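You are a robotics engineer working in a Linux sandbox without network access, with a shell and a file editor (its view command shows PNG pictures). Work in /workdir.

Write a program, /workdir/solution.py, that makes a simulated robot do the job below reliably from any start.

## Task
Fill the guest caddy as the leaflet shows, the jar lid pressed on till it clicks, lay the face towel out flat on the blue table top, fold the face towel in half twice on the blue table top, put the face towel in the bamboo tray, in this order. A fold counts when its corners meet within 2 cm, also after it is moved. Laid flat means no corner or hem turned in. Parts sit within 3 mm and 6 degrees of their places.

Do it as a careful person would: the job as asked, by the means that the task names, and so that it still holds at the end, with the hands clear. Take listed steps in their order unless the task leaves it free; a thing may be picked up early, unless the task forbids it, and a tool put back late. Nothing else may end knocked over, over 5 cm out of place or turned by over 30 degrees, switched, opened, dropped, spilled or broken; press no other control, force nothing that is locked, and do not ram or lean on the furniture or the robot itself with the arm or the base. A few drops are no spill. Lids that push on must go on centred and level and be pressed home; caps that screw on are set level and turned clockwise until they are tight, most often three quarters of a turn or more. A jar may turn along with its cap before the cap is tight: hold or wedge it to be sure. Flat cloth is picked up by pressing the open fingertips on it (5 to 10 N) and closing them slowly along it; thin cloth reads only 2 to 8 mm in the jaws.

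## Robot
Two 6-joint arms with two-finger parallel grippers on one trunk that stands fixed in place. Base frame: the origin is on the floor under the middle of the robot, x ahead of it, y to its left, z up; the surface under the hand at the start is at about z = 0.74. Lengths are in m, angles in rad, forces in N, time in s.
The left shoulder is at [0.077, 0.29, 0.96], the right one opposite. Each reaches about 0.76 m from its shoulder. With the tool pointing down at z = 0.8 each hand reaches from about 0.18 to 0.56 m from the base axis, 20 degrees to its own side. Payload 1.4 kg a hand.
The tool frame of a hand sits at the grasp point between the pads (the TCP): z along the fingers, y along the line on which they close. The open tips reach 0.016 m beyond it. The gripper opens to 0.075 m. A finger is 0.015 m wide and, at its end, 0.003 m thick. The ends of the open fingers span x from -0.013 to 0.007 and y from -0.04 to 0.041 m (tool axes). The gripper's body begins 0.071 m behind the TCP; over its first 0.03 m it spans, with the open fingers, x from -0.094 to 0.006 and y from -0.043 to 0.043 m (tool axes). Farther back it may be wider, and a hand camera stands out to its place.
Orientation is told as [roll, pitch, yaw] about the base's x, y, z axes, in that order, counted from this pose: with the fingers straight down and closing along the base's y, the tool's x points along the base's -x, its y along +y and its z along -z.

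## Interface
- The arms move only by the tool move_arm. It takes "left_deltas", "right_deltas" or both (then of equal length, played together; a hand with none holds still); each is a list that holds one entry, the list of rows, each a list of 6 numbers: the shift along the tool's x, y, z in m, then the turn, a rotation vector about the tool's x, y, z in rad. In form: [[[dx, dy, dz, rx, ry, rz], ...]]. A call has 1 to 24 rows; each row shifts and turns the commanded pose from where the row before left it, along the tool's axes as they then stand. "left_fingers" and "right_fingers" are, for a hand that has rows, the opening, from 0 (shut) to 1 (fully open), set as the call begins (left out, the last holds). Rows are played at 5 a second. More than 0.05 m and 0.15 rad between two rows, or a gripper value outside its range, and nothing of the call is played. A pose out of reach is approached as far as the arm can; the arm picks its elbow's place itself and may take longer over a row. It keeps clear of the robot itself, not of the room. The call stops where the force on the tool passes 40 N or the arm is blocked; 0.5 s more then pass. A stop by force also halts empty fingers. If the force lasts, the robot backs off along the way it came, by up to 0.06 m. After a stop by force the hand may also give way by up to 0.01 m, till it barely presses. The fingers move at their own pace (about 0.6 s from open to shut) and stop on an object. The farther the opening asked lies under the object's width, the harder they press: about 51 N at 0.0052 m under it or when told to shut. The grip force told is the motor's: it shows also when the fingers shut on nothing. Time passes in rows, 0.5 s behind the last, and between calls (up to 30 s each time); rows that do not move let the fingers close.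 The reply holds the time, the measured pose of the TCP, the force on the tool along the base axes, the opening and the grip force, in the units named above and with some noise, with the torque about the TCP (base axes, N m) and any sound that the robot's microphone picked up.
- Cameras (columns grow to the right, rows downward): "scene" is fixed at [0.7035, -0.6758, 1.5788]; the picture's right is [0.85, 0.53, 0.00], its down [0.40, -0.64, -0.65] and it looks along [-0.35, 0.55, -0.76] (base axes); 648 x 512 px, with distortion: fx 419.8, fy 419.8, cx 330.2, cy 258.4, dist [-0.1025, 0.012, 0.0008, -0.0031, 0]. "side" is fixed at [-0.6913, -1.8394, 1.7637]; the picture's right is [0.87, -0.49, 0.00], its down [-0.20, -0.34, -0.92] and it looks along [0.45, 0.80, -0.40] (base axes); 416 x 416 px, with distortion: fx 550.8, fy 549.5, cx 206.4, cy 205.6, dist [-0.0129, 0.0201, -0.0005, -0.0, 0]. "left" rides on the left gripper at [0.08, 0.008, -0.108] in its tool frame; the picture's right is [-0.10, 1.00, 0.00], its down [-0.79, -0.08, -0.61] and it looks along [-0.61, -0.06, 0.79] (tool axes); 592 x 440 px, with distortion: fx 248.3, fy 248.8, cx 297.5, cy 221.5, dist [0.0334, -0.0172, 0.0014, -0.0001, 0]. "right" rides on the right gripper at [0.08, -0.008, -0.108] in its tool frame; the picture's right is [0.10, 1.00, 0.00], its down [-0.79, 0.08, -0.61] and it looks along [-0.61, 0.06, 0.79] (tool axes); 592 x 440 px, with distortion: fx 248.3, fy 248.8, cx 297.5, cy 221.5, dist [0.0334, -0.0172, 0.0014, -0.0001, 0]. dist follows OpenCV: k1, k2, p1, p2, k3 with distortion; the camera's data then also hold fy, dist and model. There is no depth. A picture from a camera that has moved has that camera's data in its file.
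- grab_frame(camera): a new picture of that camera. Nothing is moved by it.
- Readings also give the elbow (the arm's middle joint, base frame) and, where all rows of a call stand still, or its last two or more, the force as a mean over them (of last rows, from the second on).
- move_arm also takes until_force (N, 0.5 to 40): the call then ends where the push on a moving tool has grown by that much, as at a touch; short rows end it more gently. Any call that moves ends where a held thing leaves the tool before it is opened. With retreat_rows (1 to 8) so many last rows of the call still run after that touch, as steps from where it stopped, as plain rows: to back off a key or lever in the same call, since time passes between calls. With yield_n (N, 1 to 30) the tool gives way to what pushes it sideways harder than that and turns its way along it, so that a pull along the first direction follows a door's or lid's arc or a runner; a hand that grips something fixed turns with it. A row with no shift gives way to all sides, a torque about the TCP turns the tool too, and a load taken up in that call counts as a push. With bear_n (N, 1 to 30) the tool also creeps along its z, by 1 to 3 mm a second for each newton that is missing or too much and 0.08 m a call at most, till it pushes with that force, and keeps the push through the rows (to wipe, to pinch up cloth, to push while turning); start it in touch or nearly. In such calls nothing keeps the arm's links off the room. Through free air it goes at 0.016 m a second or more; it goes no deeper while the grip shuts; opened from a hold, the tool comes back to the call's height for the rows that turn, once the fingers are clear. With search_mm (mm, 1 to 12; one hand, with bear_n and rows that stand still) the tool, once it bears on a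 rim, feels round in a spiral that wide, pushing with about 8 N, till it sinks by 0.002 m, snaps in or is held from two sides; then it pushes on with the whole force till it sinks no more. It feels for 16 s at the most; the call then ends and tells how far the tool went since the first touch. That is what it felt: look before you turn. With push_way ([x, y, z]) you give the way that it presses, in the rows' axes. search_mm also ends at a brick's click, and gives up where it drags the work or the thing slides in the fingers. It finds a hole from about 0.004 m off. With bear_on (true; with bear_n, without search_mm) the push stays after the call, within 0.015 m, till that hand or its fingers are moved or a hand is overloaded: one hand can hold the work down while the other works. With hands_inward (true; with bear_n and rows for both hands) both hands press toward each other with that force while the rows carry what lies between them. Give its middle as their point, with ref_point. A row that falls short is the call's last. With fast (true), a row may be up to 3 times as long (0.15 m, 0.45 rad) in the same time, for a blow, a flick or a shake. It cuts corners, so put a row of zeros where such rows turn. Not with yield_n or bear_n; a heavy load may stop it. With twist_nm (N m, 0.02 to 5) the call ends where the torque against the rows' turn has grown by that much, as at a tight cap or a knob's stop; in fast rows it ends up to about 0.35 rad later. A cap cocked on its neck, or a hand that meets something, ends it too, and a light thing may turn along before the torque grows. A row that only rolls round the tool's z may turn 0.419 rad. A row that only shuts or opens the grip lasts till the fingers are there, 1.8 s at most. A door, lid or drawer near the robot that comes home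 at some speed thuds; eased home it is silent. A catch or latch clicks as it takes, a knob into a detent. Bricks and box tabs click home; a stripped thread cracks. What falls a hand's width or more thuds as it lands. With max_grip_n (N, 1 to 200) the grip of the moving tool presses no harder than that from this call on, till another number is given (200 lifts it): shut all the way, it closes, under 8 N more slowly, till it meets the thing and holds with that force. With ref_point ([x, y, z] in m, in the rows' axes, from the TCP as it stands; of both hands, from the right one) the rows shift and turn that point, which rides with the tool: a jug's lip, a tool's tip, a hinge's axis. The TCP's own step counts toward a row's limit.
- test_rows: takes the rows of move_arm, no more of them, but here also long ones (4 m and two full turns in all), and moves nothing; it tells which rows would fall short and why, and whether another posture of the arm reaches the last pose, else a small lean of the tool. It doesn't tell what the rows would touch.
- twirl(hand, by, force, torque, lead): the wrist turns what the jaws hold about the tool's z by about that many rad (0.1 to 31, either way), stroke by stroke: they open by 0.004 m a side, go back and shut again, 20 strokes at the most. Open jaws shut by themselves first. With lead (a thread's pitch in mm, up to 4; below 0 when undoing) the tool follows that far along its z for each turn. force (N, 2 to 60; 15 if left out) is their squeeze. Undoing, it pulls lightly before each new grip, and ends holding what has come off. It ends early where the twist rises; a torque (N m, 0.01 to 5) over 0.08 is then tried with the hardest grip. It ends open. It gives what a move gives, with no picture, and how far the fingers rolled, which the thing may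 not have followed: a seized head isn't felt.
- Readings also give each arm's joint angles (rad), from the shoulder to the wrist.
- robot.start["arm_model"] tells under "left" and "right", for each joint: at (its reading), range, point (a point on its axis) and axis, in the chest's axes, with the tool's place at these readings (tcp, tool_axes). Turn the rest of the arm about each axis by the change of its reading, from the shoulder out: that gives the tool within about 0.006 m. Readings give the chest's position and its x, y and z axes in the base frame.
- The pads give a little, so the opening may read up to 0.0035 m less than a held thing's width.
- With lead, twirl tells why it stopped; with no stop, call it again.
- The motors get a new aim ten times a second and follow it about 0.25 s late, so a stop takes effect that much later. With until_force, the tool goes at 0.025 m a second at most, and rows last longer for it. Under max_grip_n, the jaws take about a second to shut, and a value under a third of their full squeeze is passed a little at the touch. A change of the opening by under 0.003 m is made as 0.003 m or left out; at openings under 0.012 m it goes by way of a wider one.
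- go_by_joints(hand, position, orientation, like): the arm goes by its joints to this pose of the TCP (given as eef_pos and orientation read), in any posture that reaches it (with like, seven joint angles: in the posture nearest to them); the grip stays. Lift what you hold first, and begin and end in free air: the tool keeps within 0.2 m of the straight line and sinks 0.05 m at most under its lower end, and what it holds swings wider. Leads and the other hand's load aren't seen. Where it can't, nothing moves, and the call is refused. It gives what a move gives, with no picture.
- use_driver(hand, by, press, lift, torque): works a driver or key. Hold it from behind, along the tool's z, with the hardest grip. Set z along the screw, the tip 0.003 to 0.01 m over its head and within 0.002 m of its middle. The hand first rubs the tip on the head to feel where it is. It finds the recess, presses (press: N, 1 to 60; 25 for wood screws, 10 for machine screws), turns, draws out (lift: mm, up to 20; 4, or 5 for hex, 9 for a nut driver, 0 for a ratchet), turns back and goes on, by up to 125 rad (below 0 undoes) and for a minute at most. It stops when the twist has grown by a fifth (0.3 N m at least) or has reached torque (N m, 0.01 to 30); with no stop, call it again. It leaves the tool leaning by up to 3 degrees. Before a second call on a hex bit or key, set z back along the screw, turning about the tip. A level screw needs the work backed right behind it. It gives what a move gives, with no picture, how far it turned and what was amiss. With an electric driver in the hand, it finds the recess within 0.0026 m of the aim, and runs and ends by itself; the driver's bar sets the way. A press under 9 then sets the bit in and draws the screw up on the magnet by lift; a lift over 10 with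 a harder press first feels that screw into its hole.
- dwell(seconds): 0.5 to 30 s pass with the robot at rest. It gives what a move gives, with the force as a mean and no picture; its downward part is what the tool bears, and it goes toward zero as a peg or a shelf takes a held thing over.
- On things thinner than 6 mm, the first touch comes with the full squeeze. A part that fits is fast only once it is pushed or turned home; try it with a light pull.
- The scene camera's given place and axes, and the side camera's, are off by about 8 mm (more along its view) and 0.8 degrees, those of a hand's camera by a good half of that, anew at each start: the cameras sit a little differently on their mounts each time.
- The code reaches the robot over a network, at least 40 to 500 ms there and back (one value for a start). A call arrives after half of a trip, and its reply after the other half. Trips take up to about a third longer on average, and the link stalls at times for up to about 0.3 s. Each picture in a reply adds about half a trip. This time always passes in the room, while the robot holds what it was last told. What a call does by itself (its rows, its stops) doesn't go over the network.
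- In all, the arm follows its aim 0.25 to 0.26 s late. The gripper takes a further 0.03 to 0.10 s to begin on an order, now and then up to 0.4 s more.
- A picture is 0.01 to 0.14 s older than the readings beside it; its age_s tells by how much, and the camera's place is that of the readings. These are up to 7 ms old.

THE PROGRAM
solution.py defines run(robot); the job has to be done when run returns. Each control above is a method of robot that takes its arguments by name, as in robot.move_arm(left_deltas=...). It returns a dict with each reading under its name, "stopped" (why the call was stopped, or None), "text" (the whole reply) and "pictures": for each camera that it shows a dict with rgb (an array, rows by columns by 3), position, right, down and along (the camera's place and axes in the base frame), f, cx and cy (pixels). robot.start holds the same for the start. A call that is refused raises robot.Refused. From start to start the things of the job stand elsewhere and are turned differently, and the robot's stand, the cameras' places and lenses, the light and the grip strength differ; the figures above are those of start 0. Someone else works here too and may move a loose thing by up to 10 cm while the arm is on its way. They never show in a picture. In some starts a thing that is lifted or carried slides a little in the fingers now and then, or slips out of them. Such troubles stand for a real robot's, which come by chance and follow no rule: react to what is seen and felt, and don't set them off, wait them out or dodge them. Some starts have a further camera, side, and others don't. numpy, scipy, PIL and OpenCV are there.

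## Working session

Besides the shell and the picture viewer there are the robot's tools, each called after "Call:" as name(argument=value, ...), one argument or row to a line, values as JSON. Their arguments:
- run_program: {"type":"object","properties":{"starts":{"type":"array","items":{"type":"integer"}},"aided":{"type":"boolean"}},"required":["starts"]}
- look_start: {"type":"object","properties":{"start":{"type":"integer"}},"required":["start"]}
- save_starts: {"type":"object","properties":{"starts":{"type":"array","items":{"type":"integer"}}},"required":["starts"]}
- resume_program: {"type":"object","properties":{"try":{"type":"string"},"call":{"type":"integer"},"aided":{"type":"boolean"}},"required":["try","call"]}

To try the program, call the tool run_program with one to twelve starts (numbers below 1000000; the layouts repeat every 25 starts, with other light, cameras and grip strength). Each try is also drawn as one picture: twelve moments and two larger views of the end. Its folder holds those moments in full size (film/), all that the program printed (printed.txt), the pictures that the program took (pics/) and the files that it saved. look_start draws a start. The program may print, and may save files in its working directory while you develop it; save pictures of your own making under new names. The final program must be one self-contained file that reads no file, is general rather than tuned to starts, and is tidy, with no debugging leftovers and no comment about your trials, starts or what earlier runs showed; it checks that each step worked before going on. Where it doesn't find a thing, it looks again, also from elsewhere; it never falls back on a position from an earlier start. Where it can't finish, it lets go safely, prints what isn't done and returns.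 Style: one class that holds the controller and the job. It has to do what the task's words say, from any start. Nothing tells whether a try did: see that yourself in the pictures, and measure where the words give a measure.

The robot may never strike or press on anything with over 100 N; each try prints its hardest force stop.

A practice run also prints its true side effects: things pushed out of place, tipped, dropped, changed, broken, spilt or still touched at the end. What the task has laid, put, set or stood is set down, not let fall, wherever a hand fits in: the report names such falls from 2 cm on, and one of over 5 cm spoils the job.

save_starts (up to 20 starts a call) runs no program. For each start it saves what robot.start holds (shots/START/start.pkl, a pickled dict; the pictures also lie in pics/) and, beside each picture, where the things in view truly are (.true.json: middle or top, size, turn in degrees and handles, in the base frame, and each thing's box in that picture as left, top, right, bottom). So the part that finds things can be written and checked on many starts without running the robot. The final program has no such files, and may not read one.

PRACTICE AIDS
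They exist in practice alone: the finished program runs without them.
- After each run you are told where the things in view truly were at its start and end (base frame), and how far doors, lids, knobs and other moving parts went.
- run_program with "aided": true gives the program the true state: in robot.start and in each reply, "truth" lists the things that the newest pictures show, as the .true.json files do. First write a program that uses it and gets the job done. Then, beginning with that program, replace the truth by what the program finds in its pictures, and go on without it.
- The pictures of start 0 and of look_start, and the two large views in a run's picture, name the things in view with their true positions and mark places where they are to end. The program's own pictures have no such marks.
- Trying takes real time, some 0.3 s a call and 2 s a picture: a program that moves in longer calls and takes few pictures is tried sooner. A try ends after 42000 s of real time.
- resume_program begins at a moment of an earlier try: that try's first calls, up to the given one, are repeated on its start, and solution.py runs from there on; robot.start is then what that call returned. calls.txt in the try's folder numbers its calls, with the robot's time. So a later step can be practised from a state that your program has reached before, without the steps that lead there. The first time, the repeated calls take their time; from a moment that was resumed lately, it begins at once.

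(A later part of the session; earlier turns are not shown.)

```bash
cd /workdir; dev/lg.sh 014 'LOOK|seen|LAY|pinch|TROUBLE|STOP|FOLD|square|TEXT' 250 1 6 | sed 's/\.0\b//g'
```

```text
== 1
[12 16] square [[277.5,10],[277.5,-290],[577.5,-290],[577.5,10]]
[18 27] LOOK open 0.31 top 0.806 [[580,-107,743],[553,-245,743],[546,-296,744],[394,-121,749]] sides [140.6,51.5,231.8,186.6] jaws [74.9,74.9]
[18 27]    seen False 1 area 0.0303 ([[472,-320.8],[597.4,-255.9],[601.2,-126.9],[358.2,-146.6]],'sides',[141.1,129.1,243.8,208.1],'missing',[26,7,1.1,32],'misfit',28.3)
[18 27] LAY fast45 {'left': ([406.4,-142.9],-0.94,0.3,-0.79,0),'right': ([528.4,-305.4],1.85,0,-0.01,0)}
[21 34] TROUBLE in pinch the towel is not where it was seen
[21 34] TROUBLE the towel is not where it was seen
[30 52] LOOK open 0.31 top 0.806 [[580,-107,743],[553,-245,743],[546,-296,744],[394,-121,749]] sides [140.6,51.5,231.8,186.6] jaws [74.9,74.9]
[30 52]    seen False 1 area 0.0309 ([[433.3,-283],[553.9,-307],[622.2,-115.3],[365.6,-150.1]],'sides',[122.9,203.5,258.9,149.1],'missing',[13.7,2.1,21.6,23.8],'misfit',33.9)
[30 52] LAY fast45 {'left': ([405.8,-142.8],-0.95,0.3,-0.79,0),'right': ([547.8,-308.9],1.8,0,-0.01,0)}
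[39 71] TROUBLE in pinch missed the towel
[39 71] TROUBLE missed the towel
[48 90] LOOK open 0.32 top 0.806 [[581,-107,745],[559,-239,743],[542,-306,743],[385,-121,748]] sides [133.8,69.1,242.7,196.5] jaws [74.9,74.9]
[48 90]    seen False 1 area 0.0304 ([[436.2,-273],[574.8,-305.8],[611.4,-111.8],[369.1,-145.9]],'sides',[142.4,197.4,244.7,143.7],'missing',[12.2,17.1,16.1,16.9],'misfit',36.2)
[48 90] LAY shallow {'left': ([398.7,-142.3],-0.79,0.3,-0.79,0),'right': ([549.1,-304.5],1.39,0,-0.01,0)}
[58 104] pinch jaws [3.9,5.9] {'left': (3,33.8),'right': (2,13.5)}
[73 146] LOOK open 0.93 top 0.769 [[546,-25,743],[498,-286,743],[258,-270,743],[250,-18,743]] sides [265.4,240.5,252.1,296.1] jaws [74.9,74.9]
[73 146]    seen False 1 area 0.0794 ([[272.8,-290.5],[538.9,-326.4],[546.5,-30.7],[246.7,-19.3]],'sides',[268.5,295.8,300,272.4],'missing',[7.3,28.2,3.6,3.4],'misfit',18.7)
[73 146] LAY shallow {'left': ([531.2,-42.5],-1.58,0.6,0.01,0),'right': ([260.6,-32.8],-0.77,-0.2,0.79,0)}
[80 161] pinch jaws [3.1,3.1] {'left': (0,21.8),'right': (3,19.7)}
[95 204] LOOK open 0.96 top 0.759 [[262,9,745],[541,20,743],[548,-277,744],[262,-276,743]] sides [279.2,297.1,286,285] jaws [74.5,74.9]
[95 204]    seen False 1 area 0.081 ([[262.1,-276.6],[549.1,-274.9],[541.1,18],[267.6,8.7]],'sides',[287,293,273.7,285.4],'missing',[0.5,2.9,4.3,4.7],'misfit',6.2)
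[95 204] LAY slow45 {'left': ([274.7,-7.6],-0.65,-0.2,-0.79,0),'right': ([272,-264.7],0.89,0,0.79,0)}
[102 217] pinch jaws [3.1,3.9] {'left': (0,23.8),'right': (3,19.9)}
== 6
[12 17] square [[234.2,110],[234.2,-190],[534.2,-190],[534.2,110]]
[18 27] LOOK open 0.33 top 0.807 [[555,110,743],[570,-38,743],[578,-97,748],[406,57,749]] sides [148.8,59.7,230.9,158.3] jaws [75.1,75.1]
[18 27]    seen False 1 area 0.0294 ([[473,-116.7],[620.7,-55.2],[587.5,95.2],[376.1,24]],'sides',[160,154,223,170.8],'missing',[23.7,16,18.3,26.9],'misfit',24.4)
[18 27] LAY fast45 {'left': ([417.3,37.2],-0.83,0,-0.79,-0.2),'right': ([560.6,-91.8],0.93,0.45,-0.78,-0.2)}
[24 44] STOP stopped in row 3 (left hand): the held thing left the tool; the commanded pose is now the measured one
[24 44] TROUBLE in pinch missed the towel
[24 44] TROUBLE missed the towel
[33 61] LOOK open 0.35 top 0.803 [[553,110,743],[571,-38,743],[582,-97,755],[395,56,747]] sides [149.1,61.2,241.7,167] jaws [74.5,75.1]
[33 61]    seen False 1 area 0.0312 ([[481.7,-129.7],[619.8,-47.5],[585.8,100.1],[374.7,32.3]],'sides',[160.7,151.4,221.6,194.1],'missing',[26.7,11.1,18.4,22.7],'misfit',26.4)
[33 61] LAY fast45 {'left': ([409.5,40.5],-0.71,0,-0.79,-0.2),'right': ([561.8,-98.1],0.43,0.3,-1.56,-0.2)}
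[43 76] pinch jaws [2.7,2] {'left': (3,28.1),'right': (2,7.4)}
[46 88] STOP stopped in row 15 (right hand): the held thing left the tool; the commanded pose is now the measured one
[46 88] TROUBLE stopped in row 15 (right hand): the held thing left the tool; the commanded pose is now the measured one
[59 118] LOOK open 0.61 top 0.765 [[491,113,743],[444,-179,743],[300,-138,764],[321,155,761]] sides [295.8,151.2,293.8,176] jaws [74.5,75.1]
[59 118]    seen False 1 area 0.0531 ([[290.7,-155.8],[444.9,-187.3],[489.5,98.8],[301.9,163.6]],'sides',[157.4,289.5,198.5,319.6],'missing',[1.8,6.2,0.3,10],'misfit',10.5)
[59 118] LAY fast45 {'left': ([475.7,96.8],-1.78,0,0.01,-0.2),'right': ([430.3,-170.9],2.15,0,0.79,-0.2)}
[65 135] STOP stopped in row 2 (right hand): the held thing left the tool; the commanded pose is now the measured one
[65 135] TROUBLE in pinch missed the towel
[65 135] TROUBLE missed the towel
[78 165] LOOK open 0.59 top 0.767 [[502,102,743],[451,-179,743],[303,-138,760],[339,156,760]] sides [285.6,154.5,296.2,172.6] jaws [74.8,74.5]
[78 165]    seen False 1 area 0.0521 ([[289,-153.5],[442,-184.1],[497.7,94.2],[316.9,165.1]],'sides',[156,283.8,194.3,319.8],'missing',[2.4,0.7,4.2,10.5],'misfit',11.4)
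[78 165] LAY fastshallow {'left': ([328.7,143.6],-1.47,0,-1.59,0),'right': ([304.2,-143.2],0.67,0,0.79,-0.2)}
[88 182] pinch jaws [3.7,5.1] {'left': (3,27.5),'right': (2,11.9)}
[101 219] LOOK open 0.6 top 0.767 [[423,87,743],[390,-206,743],[246,-169,767],[252,109,762]] sides [294.9,150.6,278.1,173.5] jaws [75.1,74.5]
[101 219]    seen False 0.99 area 0.0528 ([[236.7,-188.9],[389.2,-213.1],[427.1,80.8],[231,116.4]],'sides',[154.4,296.3,199.4,305.4],'missing',[1.3,5.4,4.6,5.4],'misfit',11.6)
[101 219] LAY fastshallow {'left': ([408.2,72.9],-2.46,0,-0.79,-0.2),'right': ([374.8,-197.3],1.42,0,-0.01,-0.2)}
[108 234] pinch jaws [3.7,2.7] {'left': (0,24),'right': (1,7.1)}
```

```bash
cd /workdir; dev/lg.sh 014 'LOOK|LAY|pinch jaws|\] TROUBLE [^i]|FOLD' 200 7 15 | sed 's/\.0\b//g; s/ sides.*//'; python dev/pics.py 014_start1 4 0.6 - 20 34 35 52 014_start6:20 014_start6:21 014_start6:61 014_start6:62
```

```text
== 15
[19 31] LOOK open 0.35 top 0.802 [[451,113,743],[476,-32,743],[484,-84,749],[282,40,748]]
[19 31] LAY fastshallow {'left': ([301.4,18.8],0.22,0,0.01,-0.2),'right': ([475,-84.2],0.1,0.15,-1.56,0)}
[29 51] pinch jaws [3.1,2.2] {'left': (3,25.6),'right': (2,21.3)}
[43 92] LOOK open 0.92 top 0.777 [[478,48,743],[468,-233,751],[199,-247,743],[199,45,751]]
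[43 92] LAY fastshallow {'left': ([213.2,21.8],0.7,-0.4,0.78,-0.2),'right': ([466.7,23.9],1.57,0.45,-1.56,0)}
[50 109] pinch jaws [2.5,3.7] {'left': (3,11.5),'right': (0,19.1)}
[68 162] LOOK open 0.93 top 0.78 [[166,-256,743],[401,-245,748],[486,1,743],[195,27,745]]
[68 162] LAY slow45 {'left': ([208.7,3.1],-0.07,-0.4,0.01,-0.2),'right': ([477,-21.2],1.46,0.3,-1.56,0)}
[77 183] pinch jaws [3.7,2.5] {'left': (3,17.4),'right': (2,12.3)}
[94 234] LOOK open 0.78 top 0.785 [[453,41,744],[447,-251,757],[266,-235,779],[229,36,750]]
[94 234] LAY fast45 {'left': ([227.7,10.7],0.65,-0.4,0.78,-0.2),'right': ([446.2,16.8],1.63,0.3,-1.56,0)}
[105 257] pinch jaws [5,2.8] {'left': (3,34.6),'right': (0,17.2)}
[121 305] LOOK open 0.54 top 0.78 [[258,-251,766],[454,-232,743],[405,-94,762],[267,-22,750]]
[121 305] LAY shallow {'left': ([250.3,-35.5],-1.73,0.3,-0.79,-0.4),'right': ([439.9,-141.9],1.66,0,-0.01,-0.2)}
[131 334] pinch jaws [6.2,4.3] {'left': (3,44.1),'right': (2,51.8)}
== 7
[21 32] LOOK open 0.35 top 0.792 [[523,-179,743],[472,-318,743],[454,-372,747],[342,-162,749]]
[21 32] LAY fastshallow {'left': ([348.3,-180.1],-1.14,0.45,-0.79,-0.2),'right': ([440,-354.9],-0.05,0,-1.56,0)}
[28 49] pinch jaws [4.2,3.9] {'left': (3,32),'right': (2,8.7)}
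[42 85] LOOK open 1 top 0.753 [[522,-67,744],[485,-341,743],[213,-337,753],[228,-46,743]]
[42 85] LAY shallow {'left': ([238.3,-60],-1.68,0,-1.59,0),'right': ([220.8,-323.9],-0.17,-0.2,-0.01,-0.2)}
[50 101] pinch jaws [2.9,3.9] {'left': (3,6.7),'right': (2,7.5)}
[65 141] LOOK open 0.97 top 0.762 [[505,-90,745],[454,-377,743],[203,-344,745],[222,-51,743]]
[65 141] LAY slow45 {'left': ([232.1,-64.1],-1.67,0.3,-1.59,0),'right': ([209.6,-331.4],-0.08,-0.2,-0.01,-0.2)}
[72 153] pinch jaws [2.9,3.6] {'left': (3,13.2),'right': (2,2.5)}
[87 192] LOOK open 0.96 top 0.767 [[501,-84,745],[479,-381,743],[216,-352,743],[206,-65,743]]
[87 192] LAY fastshallow {'left': ([486.5,-97.9],-1.62,0.6,0.01,-0.2),'right': ([216.2,-76.5],-0.75,-0.2,0.79,-0.2)}
[93 207] TROUBLE missed the towel
[105 231] LOOK open 0.97 top 0.751 [[511,-81,743],[491,-360,743],[196,-342,743],[229,-50,743]]
[105 231] TROUBLE no take
[116 248] LOOK open 0.97 top 0.751 [[511,-81,743],[491,-360,743],[196,-342,743],[229,-50,743]]
[123 261] TROUBLE missed the towel
[139 293] LOOK open 0.97 top 0.75 [[512,-81,743],[475,-371,743],[188,-345,750],[225,-59,743]]
[139 293] LAY fast45 {'left': ([234.6,-73.4],-1.7,0.15,-1.59,0),'right': ([194.6,-333.9],0.71,-0.4,0.79,-0.2)}
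[145 306] TROUBLE missed the towel
[157 329] LOOK open 0.98 top 0.75 [[506,-80,743],[464,-373,743],[170,-328,735],[222,-55,750]]
[157 329] LAY fastshallow {'left': ([490.4,-94.3],-1.59,0.6,0.01,-0.2),'right': ([448.4,-358.8],-0.14,0,-1.56,0)}
[164 343] pinch jaws [2.3,3.6] {'left': (0,8.5),'right': (1,15.8)}
[178 380] LOOK open 0.88 top 0.787 [[229,-80,743],[215,-332,766],[466,-377,743],[525,-85,743]]
[178 380] LAY slow45 {'left': ([240.8,-92.6],-1.51,0,-1.59,0),'right': ([507.7,-96.7],-1.6,0,1.59,0)}
[185 395] pinch jaws [2.9,3.1] {'left': (0,14.5),'right': (3,3.3)}
[200 435] LOOK open 0.67 top 0.785 [[177,-115,765],[369,-116,743],[491,-185,749],[228,-304,755]]
[200 435] LAY fastshallow {'left': ([355,-68.3],-2.35,0,-1.59,0),'right': ([500,-227.8],0.4,0,-1.56,0)}
[207 452] TROUBLE missed the towel
[217 470] LOOK open 0.71 top 0.763 [[162,-113,753],[380,-100,751],[485,-163,749],[232,-309,753]]
```

View /workdir/view/a.png

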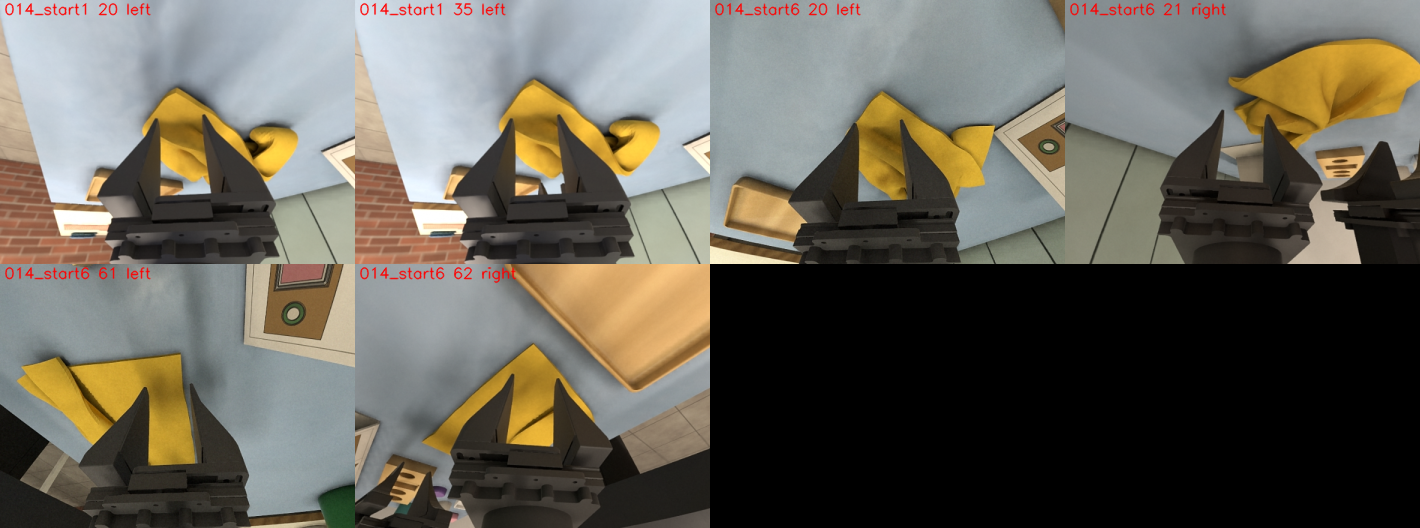

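```bash
cd /workdir; cat > dev/t_top.py <<'E'
# t_top.py half cols RUN_start:call ... : top views from the hand pictures just before a call (raw, nearest view wins) with true corners
from lib import *
half,cols=float(sys.argv[1]),int(sys.argv[2]); ims=[];labs=[];C={}
for a in sys.argv[3:]:
    r,n=a.split(':')[:2]; n=int(n); r=r.replace('_','_start')
    if r not in C: C[r]=run_log(r),states(r)
    D,S=C[r]; ks=[k for k in sorted(S) if k<=n][-int((a.split(':')+[2])[2]):]; views=[]
    for k in ks:
        rb=Fake(D['start']); J=GuestCaddyJob(rb); vars(J).update(pickle.loads(S[k])); rb.r=D['calls'][k-1][2]
        views.append(J.look(D['calls'][k-1][1]['camera']))
    t=next(filter(None,(towel_truth(D['calls'][k][2]) for k in range(ks[-1]-1,len(D['calls'])))))
    c=np.array(t['own_corners']); m=(c.max(0)+c.min(0))/2
    g=np.moveaxis(np.mgrid[m[0]+half:m[0]-half:-.001,m[1]+half:m[1]-half:-.001],0,-1); g=np.dstack([g,np.full(g.shape[:2],.744)])
    tot=0;w=1e-9
    for v in views:
        px=project(v,g); sh=1-cv2.dilate(v.own,np.ones((7,7),np.uint8)).astype(np.float32); sh[:2]=sh[-2:]=sh[:,:2]=sh[:,-2:]=0
        tr=(sample(sh,px)/norm(g-v.place)**30*1e-12)[...,None]; tot=tot+tr*sample(v.rgb,px); w=w+tr
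    o=np.ascontiguousarray(np.clip(tot/w,0,255).astype(np.uint8)[...,::-1]); px=lambda p:((m[:2]+half-np.array(p)[...,:2])*1000)[...,::-1]
    for i,p in enumerate(c): dots(o,px(p),1,(0,0,255),2); cv2.putText(o,str(i),tuple((px(p)+4).astype(int).tolist()),0,.5,(0,0,255),1)
    ims.append(o); labs.append(a+' %.2f'%t['lies_open'])
montage(ims,cols,'view/a.png',1.0,None,labs)
E
python dev/t_top.py .19 4 014_7:42 014_7:65 014_7:87 014_7:105 014_1:73 014_1:95 014_15:43 014_15:68
```

```text
(no output)
```

View /workdir/view/a.png

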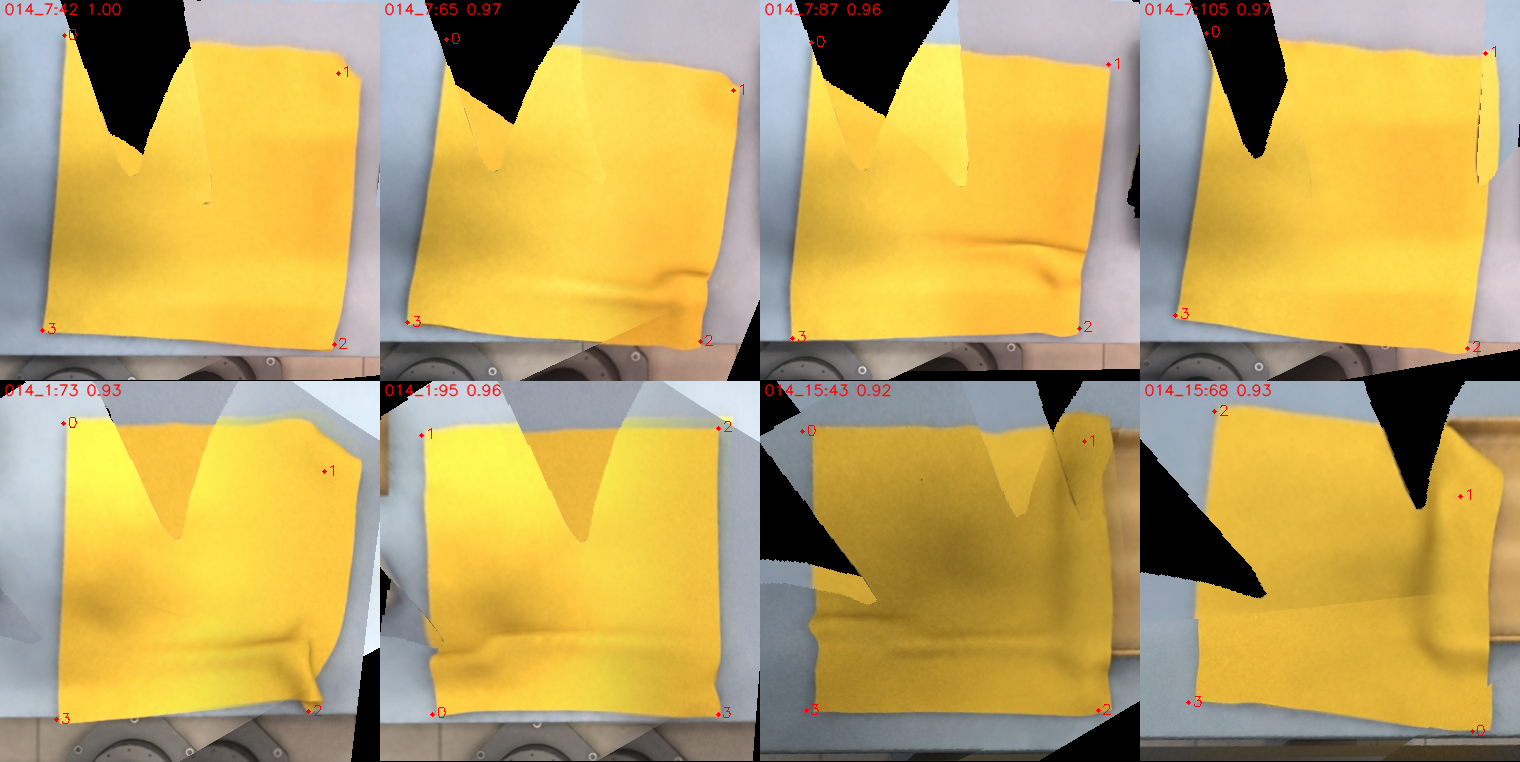

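```bash
cd /workdir; cat > dev/t_pin.py <<'E'
# every cloth pinch of runs: true corner in the hand's level frame (ahead, left) at the press, tip z, jaws, outcome
from lib import *
for d in sorted(sum((glob.glob(f'/workdir/runs/{r}_start*') for r in sys.argv[1:]),[])):
    r=os.path.basename(d); D=pickle.load(open(d+'/log.pkl','rb')); S=states(r); C=D['calls']
    for i,(n,kw,rr) in enumerate(C):
        if n=='move_arm' and kw.get('max_grip_n')==50:
            k=max(k for k in S if k<=i); J=GuestCaddyJob(Fake(D['start'])); vars(J).update(pickle.loads(S[k]))
            t=next(filter(None,(towel_truth(C[j][2]) for j in range(i-1,0,-1) if C[j][0]=='grab_frame'))); c=np.array(t['own_corners']); out=[]
            for h in HANDS:
                if h+'_deltas' not in kw: continue
                J.reading=C[i-1][2]; tip=J.tip(h); a=J.pose(h)[1]; yaw=heading(a[:,1])-np.pi/2; j=norm(c-tip).argmin(); rel=(c[j]-tip)@yawed(yaw)
                e=unit((c[j-1]-c[j])[:2])+unit((c[(j+1)%4]-c[j])[:2]); F=J.force(h)[2]
                J.reading=rr; dz=J.tip(h)-tip
                later=[C[m][2] for m in range(i+1,min(i+6,len(C))) if C[m][0]=='move_arm'][:2]
                out.append('%s c%d rel %4.0f %4.0f in %4.0f p %.2f z %4.1f F %4.1f jaw %.1f>%s'%(h[0],j,*rel[:2]*1000,np.degrees(wrap(heading(e)-yaw)),np.arcsin(a[:,2]@yawed(yaw)[:,0]),(tip[2]-TABLE)*1000,F,rr[h+'_opening']*1000,'>'.join('%.1f'%(x[h+'_opening']*1000) for x in later)))
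            print(r[9:].rjust(2),str(i).rjust(3),' | '.join(out))
E
python dev/t_pin.py 012 013 014; python - <<'E'
import sys; sys.path.insert(0,'/workdir/dev')
from lib import *
print([np.round(load(s)['pictures']['scene']['position'],2).tolist() for s in range(0,25,2)])
E
```

```text
 1  19 l c3 rel  -20    4 in   31 p 0.29 z  9.0 F 10.2 jaw 3.5>3.5>44.9 | r c2 rel   -6   13 in   17 p -0.00 z  6.7 F 10.0 jaw 0.8>0.8>45.2
 1  34 l c3 rel  -13   20 in  -19 p 0.46 z 12.1 F 11.6 jaw 1.6>1.6>1.6 | r c2 rel  -17    0 in   18 p 0.00 z  6.7 F  7.7 jaw 4.3>4.3>4.3
 1  55 l c3 rel  -15  -14 in   47 p 0.01 z  8.1 F  9.6 jaw 3.5>3.5>3.5 | r c2 rel   -4   19 in  -60 p -0.00 z  6.0 F 11.3 jaw 9.0>7.4>7.4
26  19 l c3 rel  -23    5 in   32 p 0.31 z  9.3 F  8.5 jaw 2.8>2.8>45.0 | r c2 rel   -4   12 in   17 p 0.00 z  3.4 F  7.8 jaw 0.3>0.3>44.6
 6  19 l c3 rel  -16   -2 in   40 p -0.00 z  5.6 F  8.6 jaw 3.4>3.4>3.4 | r c2 rel   -7  -20 in   71 p 0.46 z  7.1 F  9.1 jaw 2.7>2.7>2.4
 7  19 l c3 rel  -15    0 in   31 p 0.45 z  5.2 F  8.9 jaw 3.9>3.9>45.5 | r c2 rel   -9   -9 in  101 p -0.01 z  1.6 F  6.9 jaw 0.0>0.0>44.7
 7  34 l c3 rel  -11   14 in  -18 p 0.45 z  7.7 F 10.3 jaw 2.9>2.9>2.6 | r c2 rel  -14    3 in   21 p -0.00 z  4.3 F  8.4 jaw 1.8>1.8>1.3
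 9  20 l c0 rel   12  -81 in  -87 p 0.70 z  5.6 F  9.3 jaw 0.0>0.0>45.6 | r c3 rel   -5  -11 in   34 p -0.00 z  4.0 F  7.8 jaw 2.1>2.1>45.4
 9  35 l c3 rel  -12   -5 in  -11 p -0.00 z  6.2 F  7.9 jaw 2.3>2.3>2.3 | r c2 rel  -21  -22 in   48 p 0.30 z  6.1 F  9.8 jaw 4.0>3.8>3.8
 9  56 l c3 rel   18   -8 in   46 p -0.00 z  2.6 F  8.6 jaw 2.1>2.1>2.1 | r c2 rel   23  -18 in  110 p -0.20 z  4.6 F 12.0 jaw 2.7>2.7>2.5
 1  34 l c3 rel  -33    6 in   32 p 0.30 z 11.2 F 11.5 jaw 3.5>3.5>3.5 | r c2 rel   70  -59 in   90 p -0.00 z  7.0 F  9.2 jaw 5.5>5.5>5.5
 1  55 l c3 rel  -27    6 in    3 p 0.00 z  8.4 F  9.0 jaw 3.9>3.9>3.5 | r c2 rel  -15  -41 in   45 p -0.01 z  7.8 F 10.3 jaw 7.8>7.4>7.0
 1  76 l c0 rel    2   22 in -100 p 0.46 z  1.7 F  8.1 jaw 2.3>2.3>2.3 | r c3 rel  -19    3 in   -8 p -0.00 z  5.1 F  9.2 jaw 3.5>3.5>2.7
32  34 l c3 rel  -25    4 in   30 p 0.46 z  5.4 F  8.9 jaw 3.2>3.1>2.6 | r c1 rel   94  -28 in  -31 p -0.00 z  3.0 F  6.4 jaw 6.1>6.0>4.9
32  55 l c3 rel  -17  -12 in   53 p -0.00 z  3.2 F  8.0 jaw 2.6>2.6>2.6 | r c0 rel   11  -16 in  120 p 0.15 z  5.3 F  6.3 jaw 2.6>2.6>2.4
32  72 l c3 rel  -15   -6 in   50 p 0.01 z  4.5 F  2.9 jaw 2.4>2.4>2.4 | r c0 rel   20  -16 in  121 p 0.13 z  4.5 F  4.5 jaw 3.6>3.6>3.6
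 7  34 l c3 rel  -27    3 in   27 p 0.31 z  6.6 F  6.3 jaw 3.9>3.6>2.9 | r c1 rel   93  -30 in  -31 p -0.00 z  2.9 F  7.7 jaw 7.3>7.0>7.0
 7  55 l c3 rel  -15  -13 in   49 p -0.02 z 21.1 F  1.2 jaw 0.0>0.0>44.7 | r c0 rel   -2  -17 in   72 p -0.01 z 33.5 F  0.9 jaw 0.0>0.0>45.5
 1  37 l c3 rel  -42    7 in   32 p 0.32 z 13.0 F 11.0 jaw 0.0>0.0>42.1 | r c2 rel  -10  -10 in    4 p 0.00 z  4.6 F  8.9 jaw 5.5>5.5>42.5
 1  55 l c3 rel  -35   10 in   23 p 0.31 z 11.6 F 10.7 jaw 3.9>3.9>3.5 | r c2 rel  -15   -9 in   23 p 0.00 z  6.2 F  8.4 jaw 7.0>5.9>5.5
 1  77 l c0 rel  -14   16 in  -51 p 0.62 z  4.3 F  8.0 jaw 3.1>3.1>3.1 | r c3 rel  -15   -5 in   -1 p -0.20 z  4.8 F  8.6 jaw 3.1>3.1>2.3
 1  99 l c0 rel  -23    9 in   -7 p -0.20 z  9.5 F  8.6 jaw 3.1>3.1>3.1 | r c3 rel  -17    1 in   -6 p -0.01 z  1.3 F  8.3 jaw 3.9>3.9>3.5
15  26 l c3 rel  -11   24 in  -17 p -0.00 z  3.6 F  9.4 jaw 3.4>3.1>3.1 | r c2 rel    3   -4 in  118 p 0.14 z  1.4 F  7.1 jaw 2.2>2.2>2.2
15  47 l c3 rel    4   26 in  -85 p -0.41 z  6.1 F 11.6 jaw 2.5>2.5>2.5 | r c0 rel   20   -9 in  134 p 0.45 z  8.1 F  7.1 jaw 3.7>3.7>3.4
15  74 l c3 rel  -13   24 in  -46 p -0.41 z  8.4 F  9.8 jaw 4.0>3.7>3.4 | r c2 rel   22   -5 in  129 p 0.30 z  4.8 F  7.1 jaw 2.5>2.5>2.5
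15 102 l c3 rel   30   24 in  -77 p -0.42 z  8.4 F 10.3 jaw 5.0>5.0>4.3 | r c0 rel   24   -9 in  132 p 0.29 z  3.0 F  9.1 jaw 2.8>2.8>2.5
15 128 l c3 rel  -32   19 in   39 p 0.31 z  9.4 F 15.4 jaw 7.7>6.2>5.3 | r c2 rel   52   29 in  126 p -0.00 z  0.8 F  6.6 jaw 4.3>4.3>4.0
 6  22 l c3 rel  -25    4 in   36 p 0.00 z  7.3 F  9.2 jaw 1.0>0.3>41.5 | r c2 rel   -0  -14 in   64 p 0.46 z  6.6 F  8.2 jaw 2.4>2.4>42.5
 6  40 l c3 rel  -25    6 in   30 p 0.01 z  5.8 F  5.8 jaw 2.7>2.7>2.7 | r c2 rel   12   -4 in   96 p 0.29 z  1.1 F  6.1 jaw 2.0>2.0>2.0
 6  63 l c0 rel  -20   13 in  -45 p 0.00 z  4.3 F  8.1 jaw 3.7>3.7>41.8 | r c1 rel  -12   -7 in   -0 p 0.01 z  2.5 F  7.1 jaw 0.3>0.0>41.5
 6  85 l c3 rel  -30   19 in   27 p 0.01 z  8.7 F  9.8 jaw 3.7>3.7>3.7 | r c2 rel   -0    6 in   -5 p 0.00 z  4.1 F  6.5 jaw 5.1>5.1>4.8
 6 105 l c0 rel  -23   -3 in   -1 p -0.00 z  3.6 F  8.1 jaw 3.7>3.7>3.4 | r c1 rel   -5  -16 in   43 p 0.01 z  2.6 F  6.4 jaw 2.7>2.7>2.7
 7  25 l c3 rel  -25    2 in   31 p 0.46 z  7.7 F  9.6 jaw 4.4>4.2>3.6 | r c2 rel    6  -14 in   98 p 0.01 z  4.1 F  9.3 jaw 4.7>3.9>3.4
 7  47 l c3 rel  -12  -11 in   48 p 0.00 z  4.9 F  7.6 jaw 3.1>2.9>2.9 | r c2 rel   -6  -15 in   53 p -0.20 z  3.5 F  4.7 jaw 3.9>3.9>3.9
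 7  69 l c3 rel  -16  -11 in   45 p 0.30 z  5.1 F 10.1 jaw 2.9>2.9>3.1 | r c2 rel   -2  -15 in   44 p -0.21 z  3.1 F  4.6 jaw 3.6>3.6>3.6
 7  91 l c0 rel  -19   13 in  -46 p 0.60 z  6.5 F  9.0 jaw 3.4>2.9>41.9 | r c3 rel  -15   -6 in   -3 p -0.19 z  2.6 F 10.2 jaw 0.0>0.0>41.6
 7 121 l c3 rel  -10   11 in  -44 p -0.39 z  8.9 F  7.5 jaw 0.0>0.0>42.4 | r c2 rel   -7  -13 in   47 p -0.41 z  4.9 F  4.5 jaw 2.1>2.1>42.1
 7 143 l c3 rel  -12   -6 in   46 p 0.14 z  4.4 F 12.3 jaw 2.6>2.3>42.4 | r c2 rel  -11   -8 in   -1 p -0.42 z  3.9 F  9.6 jaw 0.0>0.0>42.4
 7 161 l c0 rel  -15   17 in  -50 p 0.59 z  6.4 F 10.1 jaw 2.3>2.3>2.1 | r c1 rel   16   -7 in  135 p -0.00 z  2.2 F  6.3 jaw 3.6>3.6>3.6
 7 182 l c0 rel  -12   -9 in   40 p -0.01 z  5.5 F  8.8 jaw 2.9>2.9>2.6 | r c3 rel  -11   11 in  -49 p 0.00 z  2.7 F  7.7 jaw 3.1>3.1>3.1
 7 205 l c1 rel   22   48 in   30 p 0.01 z  6.5 F  9.8 jaw 3.4>3.4>42.4 | r c2 rel    6   43 in  155 p 0.00 z  5.8 F  8.7 jaw 0.0>0.0>41.6
[[0.7, -0.68, 1.58], [0.41, 0.64, 1.71], [0.69, 0.63, 1.68], [-0.18, -0.67, 1.96], [0.45, 0.49, 1.71], [0.03, -0.0, 1.48], [0.83, -0.28, 1.72], [0.85, -0.89, 1.41], [0.02, 0.0, 1.48], [0.77, 0.35, 1.67], [0.68, 0.55, 1.66], [0.75, -0.6, 1.71], [-0.6, -0.99, 1.95]]
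```

```bash
cd /workdir; sed -i 's/m=(c.max(0)+c.min(0))\/2/m=(c.max(0)+c.min(0))\/2; cl=cloth_outline(views)/; s/^    ims.append(o);/    if cl is not None and os.environ.get("OL"):\n        dots(o,px(cl.points[::3]),1,(0,160,0),0)\n        for k in cloth_corners(cl): dots(o,px(k.xy),1,(255,0,0),2)\n    ims.append(o);/' dev/t_top.py; OL=1 python dev/t_top.py .15 5 014_1:30 014_1:32:1 014_1:35:1 014_1:33:1 014_1:36:1 014_6:18 014_6:20:1 014_6:21:1 014_7:21 014_7:23:1
```

```text
(no output)
```

View /workdir/view/a.png

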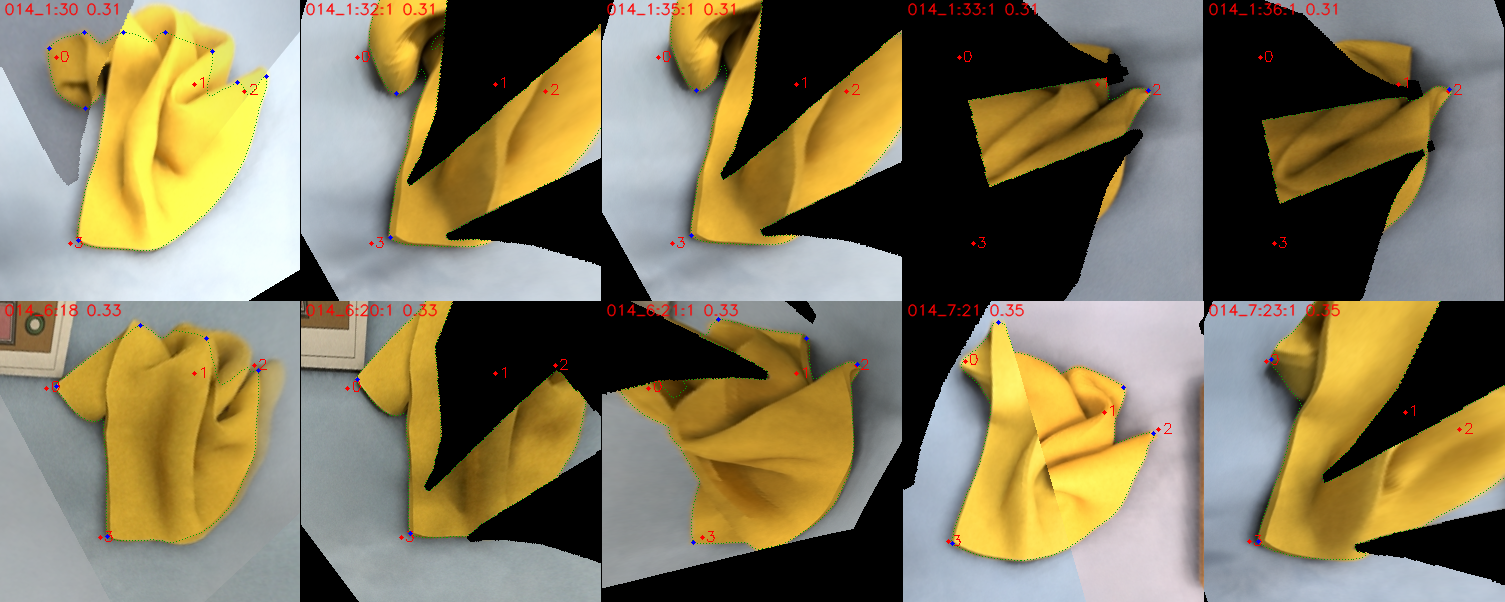

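```bash
cd /workdir; cat > dev/t_pe.py <<'E'
# error of outline corners against true corners in each hand view; filter TCP minus read TCP
from lib import *
for d in sorted(sum((glob.glob(f'/workdir/runs/{r}') for r in sys.argv[1:]),[])):
    r=os.path.basename(d); D=run_log(r); S=states(r); C=D['calls']; print(r); last=None
    for k in sorted(S)[8:40]:
        J,h,rr=restore(r,k,D); t=towel_truth(rr)
        if not t: continue
        v=J.look(h); cl=cloth_outline([v]); c=np.array(t['own_corners'])
        if cl is None: continue
        E=[]
        for q in cloth_corners(cl):
            j=norm(c[:,:2]-q.xy).argmin()
            if norm(c[j,:2]-q.xy)<.03 and q.doubt<.3 and c[j,2]<.75: E.append((int(j),((q.xy-c[j,:2])*1000).round().astype(int).tolist()))
        p,a=J.read_pose(h)
        if E: print(k,h[0],(p*100).round().astype(int),'yaw %.1f'%(heading(a[:,1])-np.pi/2),'filter-read',((v.tcp-p)*1000).round(),np.degrees(rotvec(v.tool@a.T)).round(1),v.landmarks,E)
    for h in HANDS: print(h,(J.mean[LASTING[h]]*1000).round(),(np.sqrt(np.diag(J.spread))[LASTING[h]]*1000).round(),(J.mean[SHIFT[h]]*1000).round())
E
python dev/t_pe.py 014_start1 014_start6 | cut -c1-170
```

```text
014_start1
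14 r [ 39 -16 104] yaw 0.8 filter-read [-3. -2.  2.] [ 1.7 -0.4 -2.7] ['caddy'] [(2, [5, 2]), (3, [2, -3])]
17 l [34 -9 92] yaw 0.6 filter-read [4. 3. 3.] [1.1 2.7 1.1] [] [(2, [23, -19]), (3, [3, -9])]
20 l [ 40 -14  80] yaw -1.0 filter-read [5. 4. 2.] [1.2 2.5 0.8] [] [(3, [6, -19])]
26 r [ 39 -15 104] yaw 0.9 filter-read [-2. -3.  2.] [ 1.7 -0.5 -2.9] ['caddy'] [(3, [1, -3])]
29 l [35 -9 92] yaw 0.6 filter-read [4. 3. 3.] [1.1 2.5 1.1] [] [(2, [22, -19]), (3, [2, -9])]
32 l [ 40 -14  80] yaw -1.0 filter-read [5. 4. 0.] [1.3 2.3 0.8] [] [(3, [6, -19])]
33 r [ 55 -30  81] yaw -4.4 filter-read [-1. -6.  3.] [ 0.9 -1.5 -3. ] [] [(2, [1, -1])]
35 l [ 40 -15  81] yaw -1.0 filter-read [ 3.  7. -2.] [1.9 3.  0.7] [] [(3, [8, -20])]
36 r [ 53 -28  80] yaw -4.4 filter-read [-1. -5.  2.] [ 0.9 -1.3 -3. ] [] [(2, [2, -1])]
44 r [ 39 -15 103] yaw 0.9 filter-read [-2. -2.  2.] [ 1.7 -0.4 -2.9] ['caddy'] [(0, [8, 8]), (3, [0, -4])]
47 l [34 -9 92] yaw 0.7 filter-read [4. 3. 3.] [1.1 2.7 1. ] [] [(2, [23, -10]), (3, [2, -10])]
50 l [ 39 -14  81] yaw -0.8 filter-read [5. 4. 1.] [1.2 2.4 0.8] [] [(3, [6, -17])]
51 r [ 55 -30  81] yaw 1.4 filter-read [-1. -5.  3.] [ 0.9 -1.5 -3.2] [] [(2, [2, 1])]
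53 l [ 40 -15  81] yaw -0.8 filter-read [5. 4. 0.] [1.4 2.4 0.8] [] [(3, [6, -17])]
54 r [ 53 -29  80] yaw 1.4 filter-read [-1. -5.  2.] [ 0.8 -1.3 -3.1] [] [(2, [5, 2])]
66 r [ 39 -16 104] yaw 0.9 filter-read [-2. -2.  3.] [ 1.7 -0.6 -3. ] ['caddy'] [(0, [-4, -5]), (3, [-2, -2])]
69 l [ 32 -10  92] yaw 0.6 filter-read [4. 3. 3.] [1.2 2.6 1.1] [] [(0, [2, -7]), (3, [-3, -5])]
72 r [ 28 -19  92] yaw 1.4 filter-read [-3.  0. -0.] [ 1.3 -1.1 -3.1] [] [(2, [1, -5]), (3, [-1, -2])]
75 l [53 -4 81] yaw -1.6 filter-read [-2.  2. -5.] [1.3 3.2 1.2] ['tray'] [(0, [-5, -4])]
76 r [26 -4 81] yaw -0.7 filter-read [4. 2. 2.] [ 1.  -0.4 -3.1] [] [(3, [3, 3])]
88 r [ 39 -16 103] yaw 0.9 filter-read [-2. -0.  3.] [ 1.6 -0.6 -2.7] ['caddy'] [(2, [-1, 2]), (1, [-5, -1]), (0, [0, 0])]
91 l [ 32 -10  92] yaw 0.6 filter-read [5. 1. 0.] [1.8 2.2 1.6] [] [(2, [8, -11]), (1, [3, -6]), (0, [0, -7])]
94 r [ 27 -19  92] yaw 1.4 filter-read [-3.  2. -1.] [ 1.4 -1.  -3.1] [] [(3, [0, -1]), (2, [-2, 2]), (0, [0, -1])]
97 l [27 -1 81] yaw -0.7 filter-read [1. 1. 4.] [2.  1.7 1.5] [] [(0, [0, -9])]
98 r [ 27 -27  81] yaw 0.9 filter-read [ 1.  2. -0.] [ 1.1 -1.2 -3. ] [] [(3, [3, 0])]
left [-10.   5.   0.  43.  -8.  18.] [11.  7. 22. 22.  4.  8.] [ 8. -7.  2.]
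right [ -9.  -6. -13.  -7. -13.  45.] [12.  7. 18. 16.  4.  7.] [-4. -3. -3.]
014_start6
14 r [ 38  -6 104] yaw 0.6 filter-read [-0. -0.  1.] [-1.2 -2.1  1.8] ['caddy'] [(2, [1, -2]), (3, [0, -4])]
17 l [43  6 99] yaw -1.0 filter-read [-4. -5.  4.] [-0.6 -1.3  3.1] [] [(2, [4, -24]), (0, [2, -9]), (3, [0, -8])]
20 l [42  4 81] yaw -0.9 filter-read [-0. -7.  3.] [-0.1 -2.2  3. ] [] [(0, [9, -9]), (3, [4, -9])]
21 r [55 -9 81] yaw 0.9 filter-read [-1. -4.  1.] [-2.  -2.6  1.5] ['caddy'] [(2, [1, -2]), (3, [-5, 9])]
29 r [ 37  -5 104] yaw 0.7 filter-read [0. 0. 1.] [-1.4 -2.3  1.8] ['caddy'] [(3, [2, -6])]
32 l [ 40   8 104] yaw -0.6 filter-read [-3. -7.  1.] [-0.5 -1.3  3. ] ['tray'] [(0, [-1, -6]), (3, [1, -5])]
35 l [41  5 81] yaw -0.8 filter-read [-1. -9.  1.] [ 0.2 -2.   3. ] [] [(0, [5, -10]), (3, [4, -11])]
38 l [41  4 81] yaw -0.8 filter-read [-0. -9.  1.] [ 0.1 -1.9  3. ] [] [(0, [4, -9]), (3, [4, -10])]
51 r [ 37  -5 104] yaw 0.6 filter-read [-0. -0.  1.] [-1.3 -2.2  1.7] ['caddy'] [(0, [-2, -7])]
54 l [34 -3 92] yaw -2.5 filter-read [-4. -5.  2.] [-0.5 -2.6  2.8] ['tray'] [(1, [-5, -5])]
61 l [48 10 81] yaw -1.8 filter-read [-2. -7.  3.] [ 0.5 -2.3  3.1] [] [(0, [-1, -9])]
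62 r [ 43 -17  81] yaw -4.2 filter-read [-1. -1.  2.] [-1.3 -1.7  2.4] [] [(1, [-4, -5])]
70 r [ 37  -5 104] yaw 0.6 filter-read [ 1. -1.  1.] [-1.5 -2.3  1.7] ['caddy'] [(0, [-1, -5])]
73 l [35 -3 92] yaw -2.5 filter-read [-4. -4.  2.] [-0.6 -2.6  2.8] ['tray'] [(1, [-7, -5])]
80 l [33 15 81] yaw -1.5 filter-read [-2. -5.  1.] [ 0.6 -2.2  3.1] [] [(0, [-1, -9])]
83 l [33 13 81] yaw -1.5 filter-read [-2. -5.  1.] [ 0.3 -2.3  3.1] [] [(0, [-1, -9])]
94 r [ 37  -5 104] yaw 0.7 filter-read [ 1. -1.  1.] [-1.5 -2.4  1.6] ['caddy'] [(0, [-1, -5])]
97 l [31 -1 96] yaw -2.5 filter-read [-4. -5.  1.] [-0.9 -2.8  3. ] ['tray'] [(1, [-6, -5])]
100 r [ 32 -11  92] yaw 0.6 filter-read [ 0. -1. -0.] [-0.4 -1.8  2.3] ['tray'] [(1, [-4, -5]), (0, [-1, -5])]
103 l [41  8 81] yaw -2.5 filter-read [-3. -4.  3.] [ 0.5 -2.3  3.1] [] [(0, [-1, -8])]
104 r [ 37 -20  81] yaw 1.4 filter-read [-1. -2.  2.] [-1.4 -1.8  2.2] [] [(1, [-5, -6])]
left [ 15.  -9.   7. -26.  30.  69.] [ 7.  4. 14. 13.  2.  6.] [-3. -2. -1.]
right [ -8.   4.  -2. -19.  33. -46.] [8. 4. 8. 7. 3. 6.] [-9.  4.  2.]
```

```bash
cd /workdir; cat > dev/t_leaf.py <<'E'
from lib import *
def foot(L):
    m=L.middle-L.axes[:,2]*L.half[2]-.03*L.axes[:,0]; return np.array([m-L.axes[:,1]*L.half[1],m+L.axes[:,1]*L.half[1]])[:,:2]
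for d in sorted(glob.glob('/workdir/runs/01[1-4]_start*')):
    r=os.path.basename(d); S=states(r); st=pickle.loads(S[max(S)]); s=int(r[9:]); T=layout(s); t=T.get('leaflet'); tt=T['blue table top']['centre'] if 'centre' in T.get('blue table top',{}) else None
    L=st.get('leaflet'); tr=None
    if t: a=yawed(np.radians(t['yaw']+90)); m=np.array(t['centre'])-a[:,0]*.0965; tr=np.round(m-.21*a[:,1],3)[:2].tolist(),t['yaw']
    if r[:3]!='012': print(r,'front',st.get('table_front') and round(st['table_front'],3),'caddy',st['things']['caddy'].p[:2].round(3).tolist(),'est right end',L and (foot(L)[0].round(3).tolist(),round(L.half[1],3),round(np.degrees(heading(L.axes[:,1]))-180)),'true',tr)
out=[]
for s in range(25):
    T=layout(s); t=T.get('leaflet')
    if t and 'guest caddy' in T:
        c=T['guest caddy']['centre']; a=yawed(np.radians(t['yaw']+90)); m=np.array(t['centre'])-a[:,0]*.0965; e=m-.21*a[:,1]; out.append('%d tx%.2f(%+.2f,%+.2f)'%(s,c[0]+.1,e[0]-c[0]-.1,e[1]-c[1]+.31))
print(' '.join(out))
E
python dev/t_leaf.py | sed 's/np.float64//g'
```

```text
Traceback (most recent call last):
  File "/workdir/dev/t_leaf.py", line 5, in <module>
    r=os.path.basename(d); S=states(r); st=pickle.loads(S[max(S)]); s=int(r[9:]); T=layout(s); t=T.get('leaflet'); tt=T['blue table top']['centre'] if 'centre' in T.get('blue table top',{}) else None
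                             ~~~~~~^^^
  File "/workdir/dev/lib.py", line 61, in states
    return pickle.load(open(f'/workdir/runs/{r}/states.pkl','rb'))
                       ~~~~^^^^^^^^^^^^^^^^^^^^^^^^^^^^^^^^^^^^^^
FileNotFoundError: [Errno 2] No such file or directory: '/workdir/runs/011_start13/states.pkl'
```

```bash
cd /workdir; sed -i 's/01\[1-4\]_start/01[3-4]_start/' dev/t_leaf.py; python dev/t_leaf.py | sed 's/np.float64//g'
```

```text
013_start1 front 0.253 caddy [0.528, 0.187] est right end ([0.699, -0.135], (0.225), -85) true None
013_start15 front 0.16 caddy [0.43, 0.332] est right end ([0.509, 0.084], (0.262), -107) true ([0.534, 0.175], -107.0)
013_start32 front 0.206 caddy [0.479, 0.139] est right end ([0.692, -0.153], (0.226), -79) true None
013_start40 front 0.165 caddy [0.429, 0.332] est right end ([0.507, 0.083], (0.265), -107) true ([0.534, 0.175], -107.0)
013_start6 front 0.209 caddy [0.483, 0.334] est right end ([0.567, 0.064], (0.238), -93) true ([0.564, 0.103], -93.0)
013_start7 front 0.207 caddy [0.479, 0.139] est right end ([0.692, -0.157], (0.227), -79) true None
014_start1 front 0.253 caddy [0.525, 0.189] est right end ([0.699, -0.135], (0.225), -85) true None
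014_start15 front 0.162 caddy [0.432, 0.329] est right end ([0.509, 0.084], (0.262), -107) true ([0.534, 0.175], -107.0)
014_start6 front 0.209 caddy [0.482, 0.335] est right end ([0.567, 0.064], (0.238), -93) true ([0.564, 0.103], -93.0)
014_start7 front 0.208 caddy [0.478, 0.137] est right end ([0.692, -0.158], (0.226), -79) true None
0 tx0.58(+0.00,+0.06) 3 tx0.53(-0.03,+0.05) 4 tx0.58(-0.01,+0.07) 6 tx0.58(-0.02,+0.07) 10 tx0.58(-0.01,+0.15) 13 tx0.63(-0.01,-0.02) 15 tx0.53(+0.00,+0.15) 16 tx0.53(+0.04,-0.02) 17 tx0.53(-0.03,+0.16) 18 tx0.53(+0.09,+0.13) 23 tx0.53(+0.09,+0.10)
```

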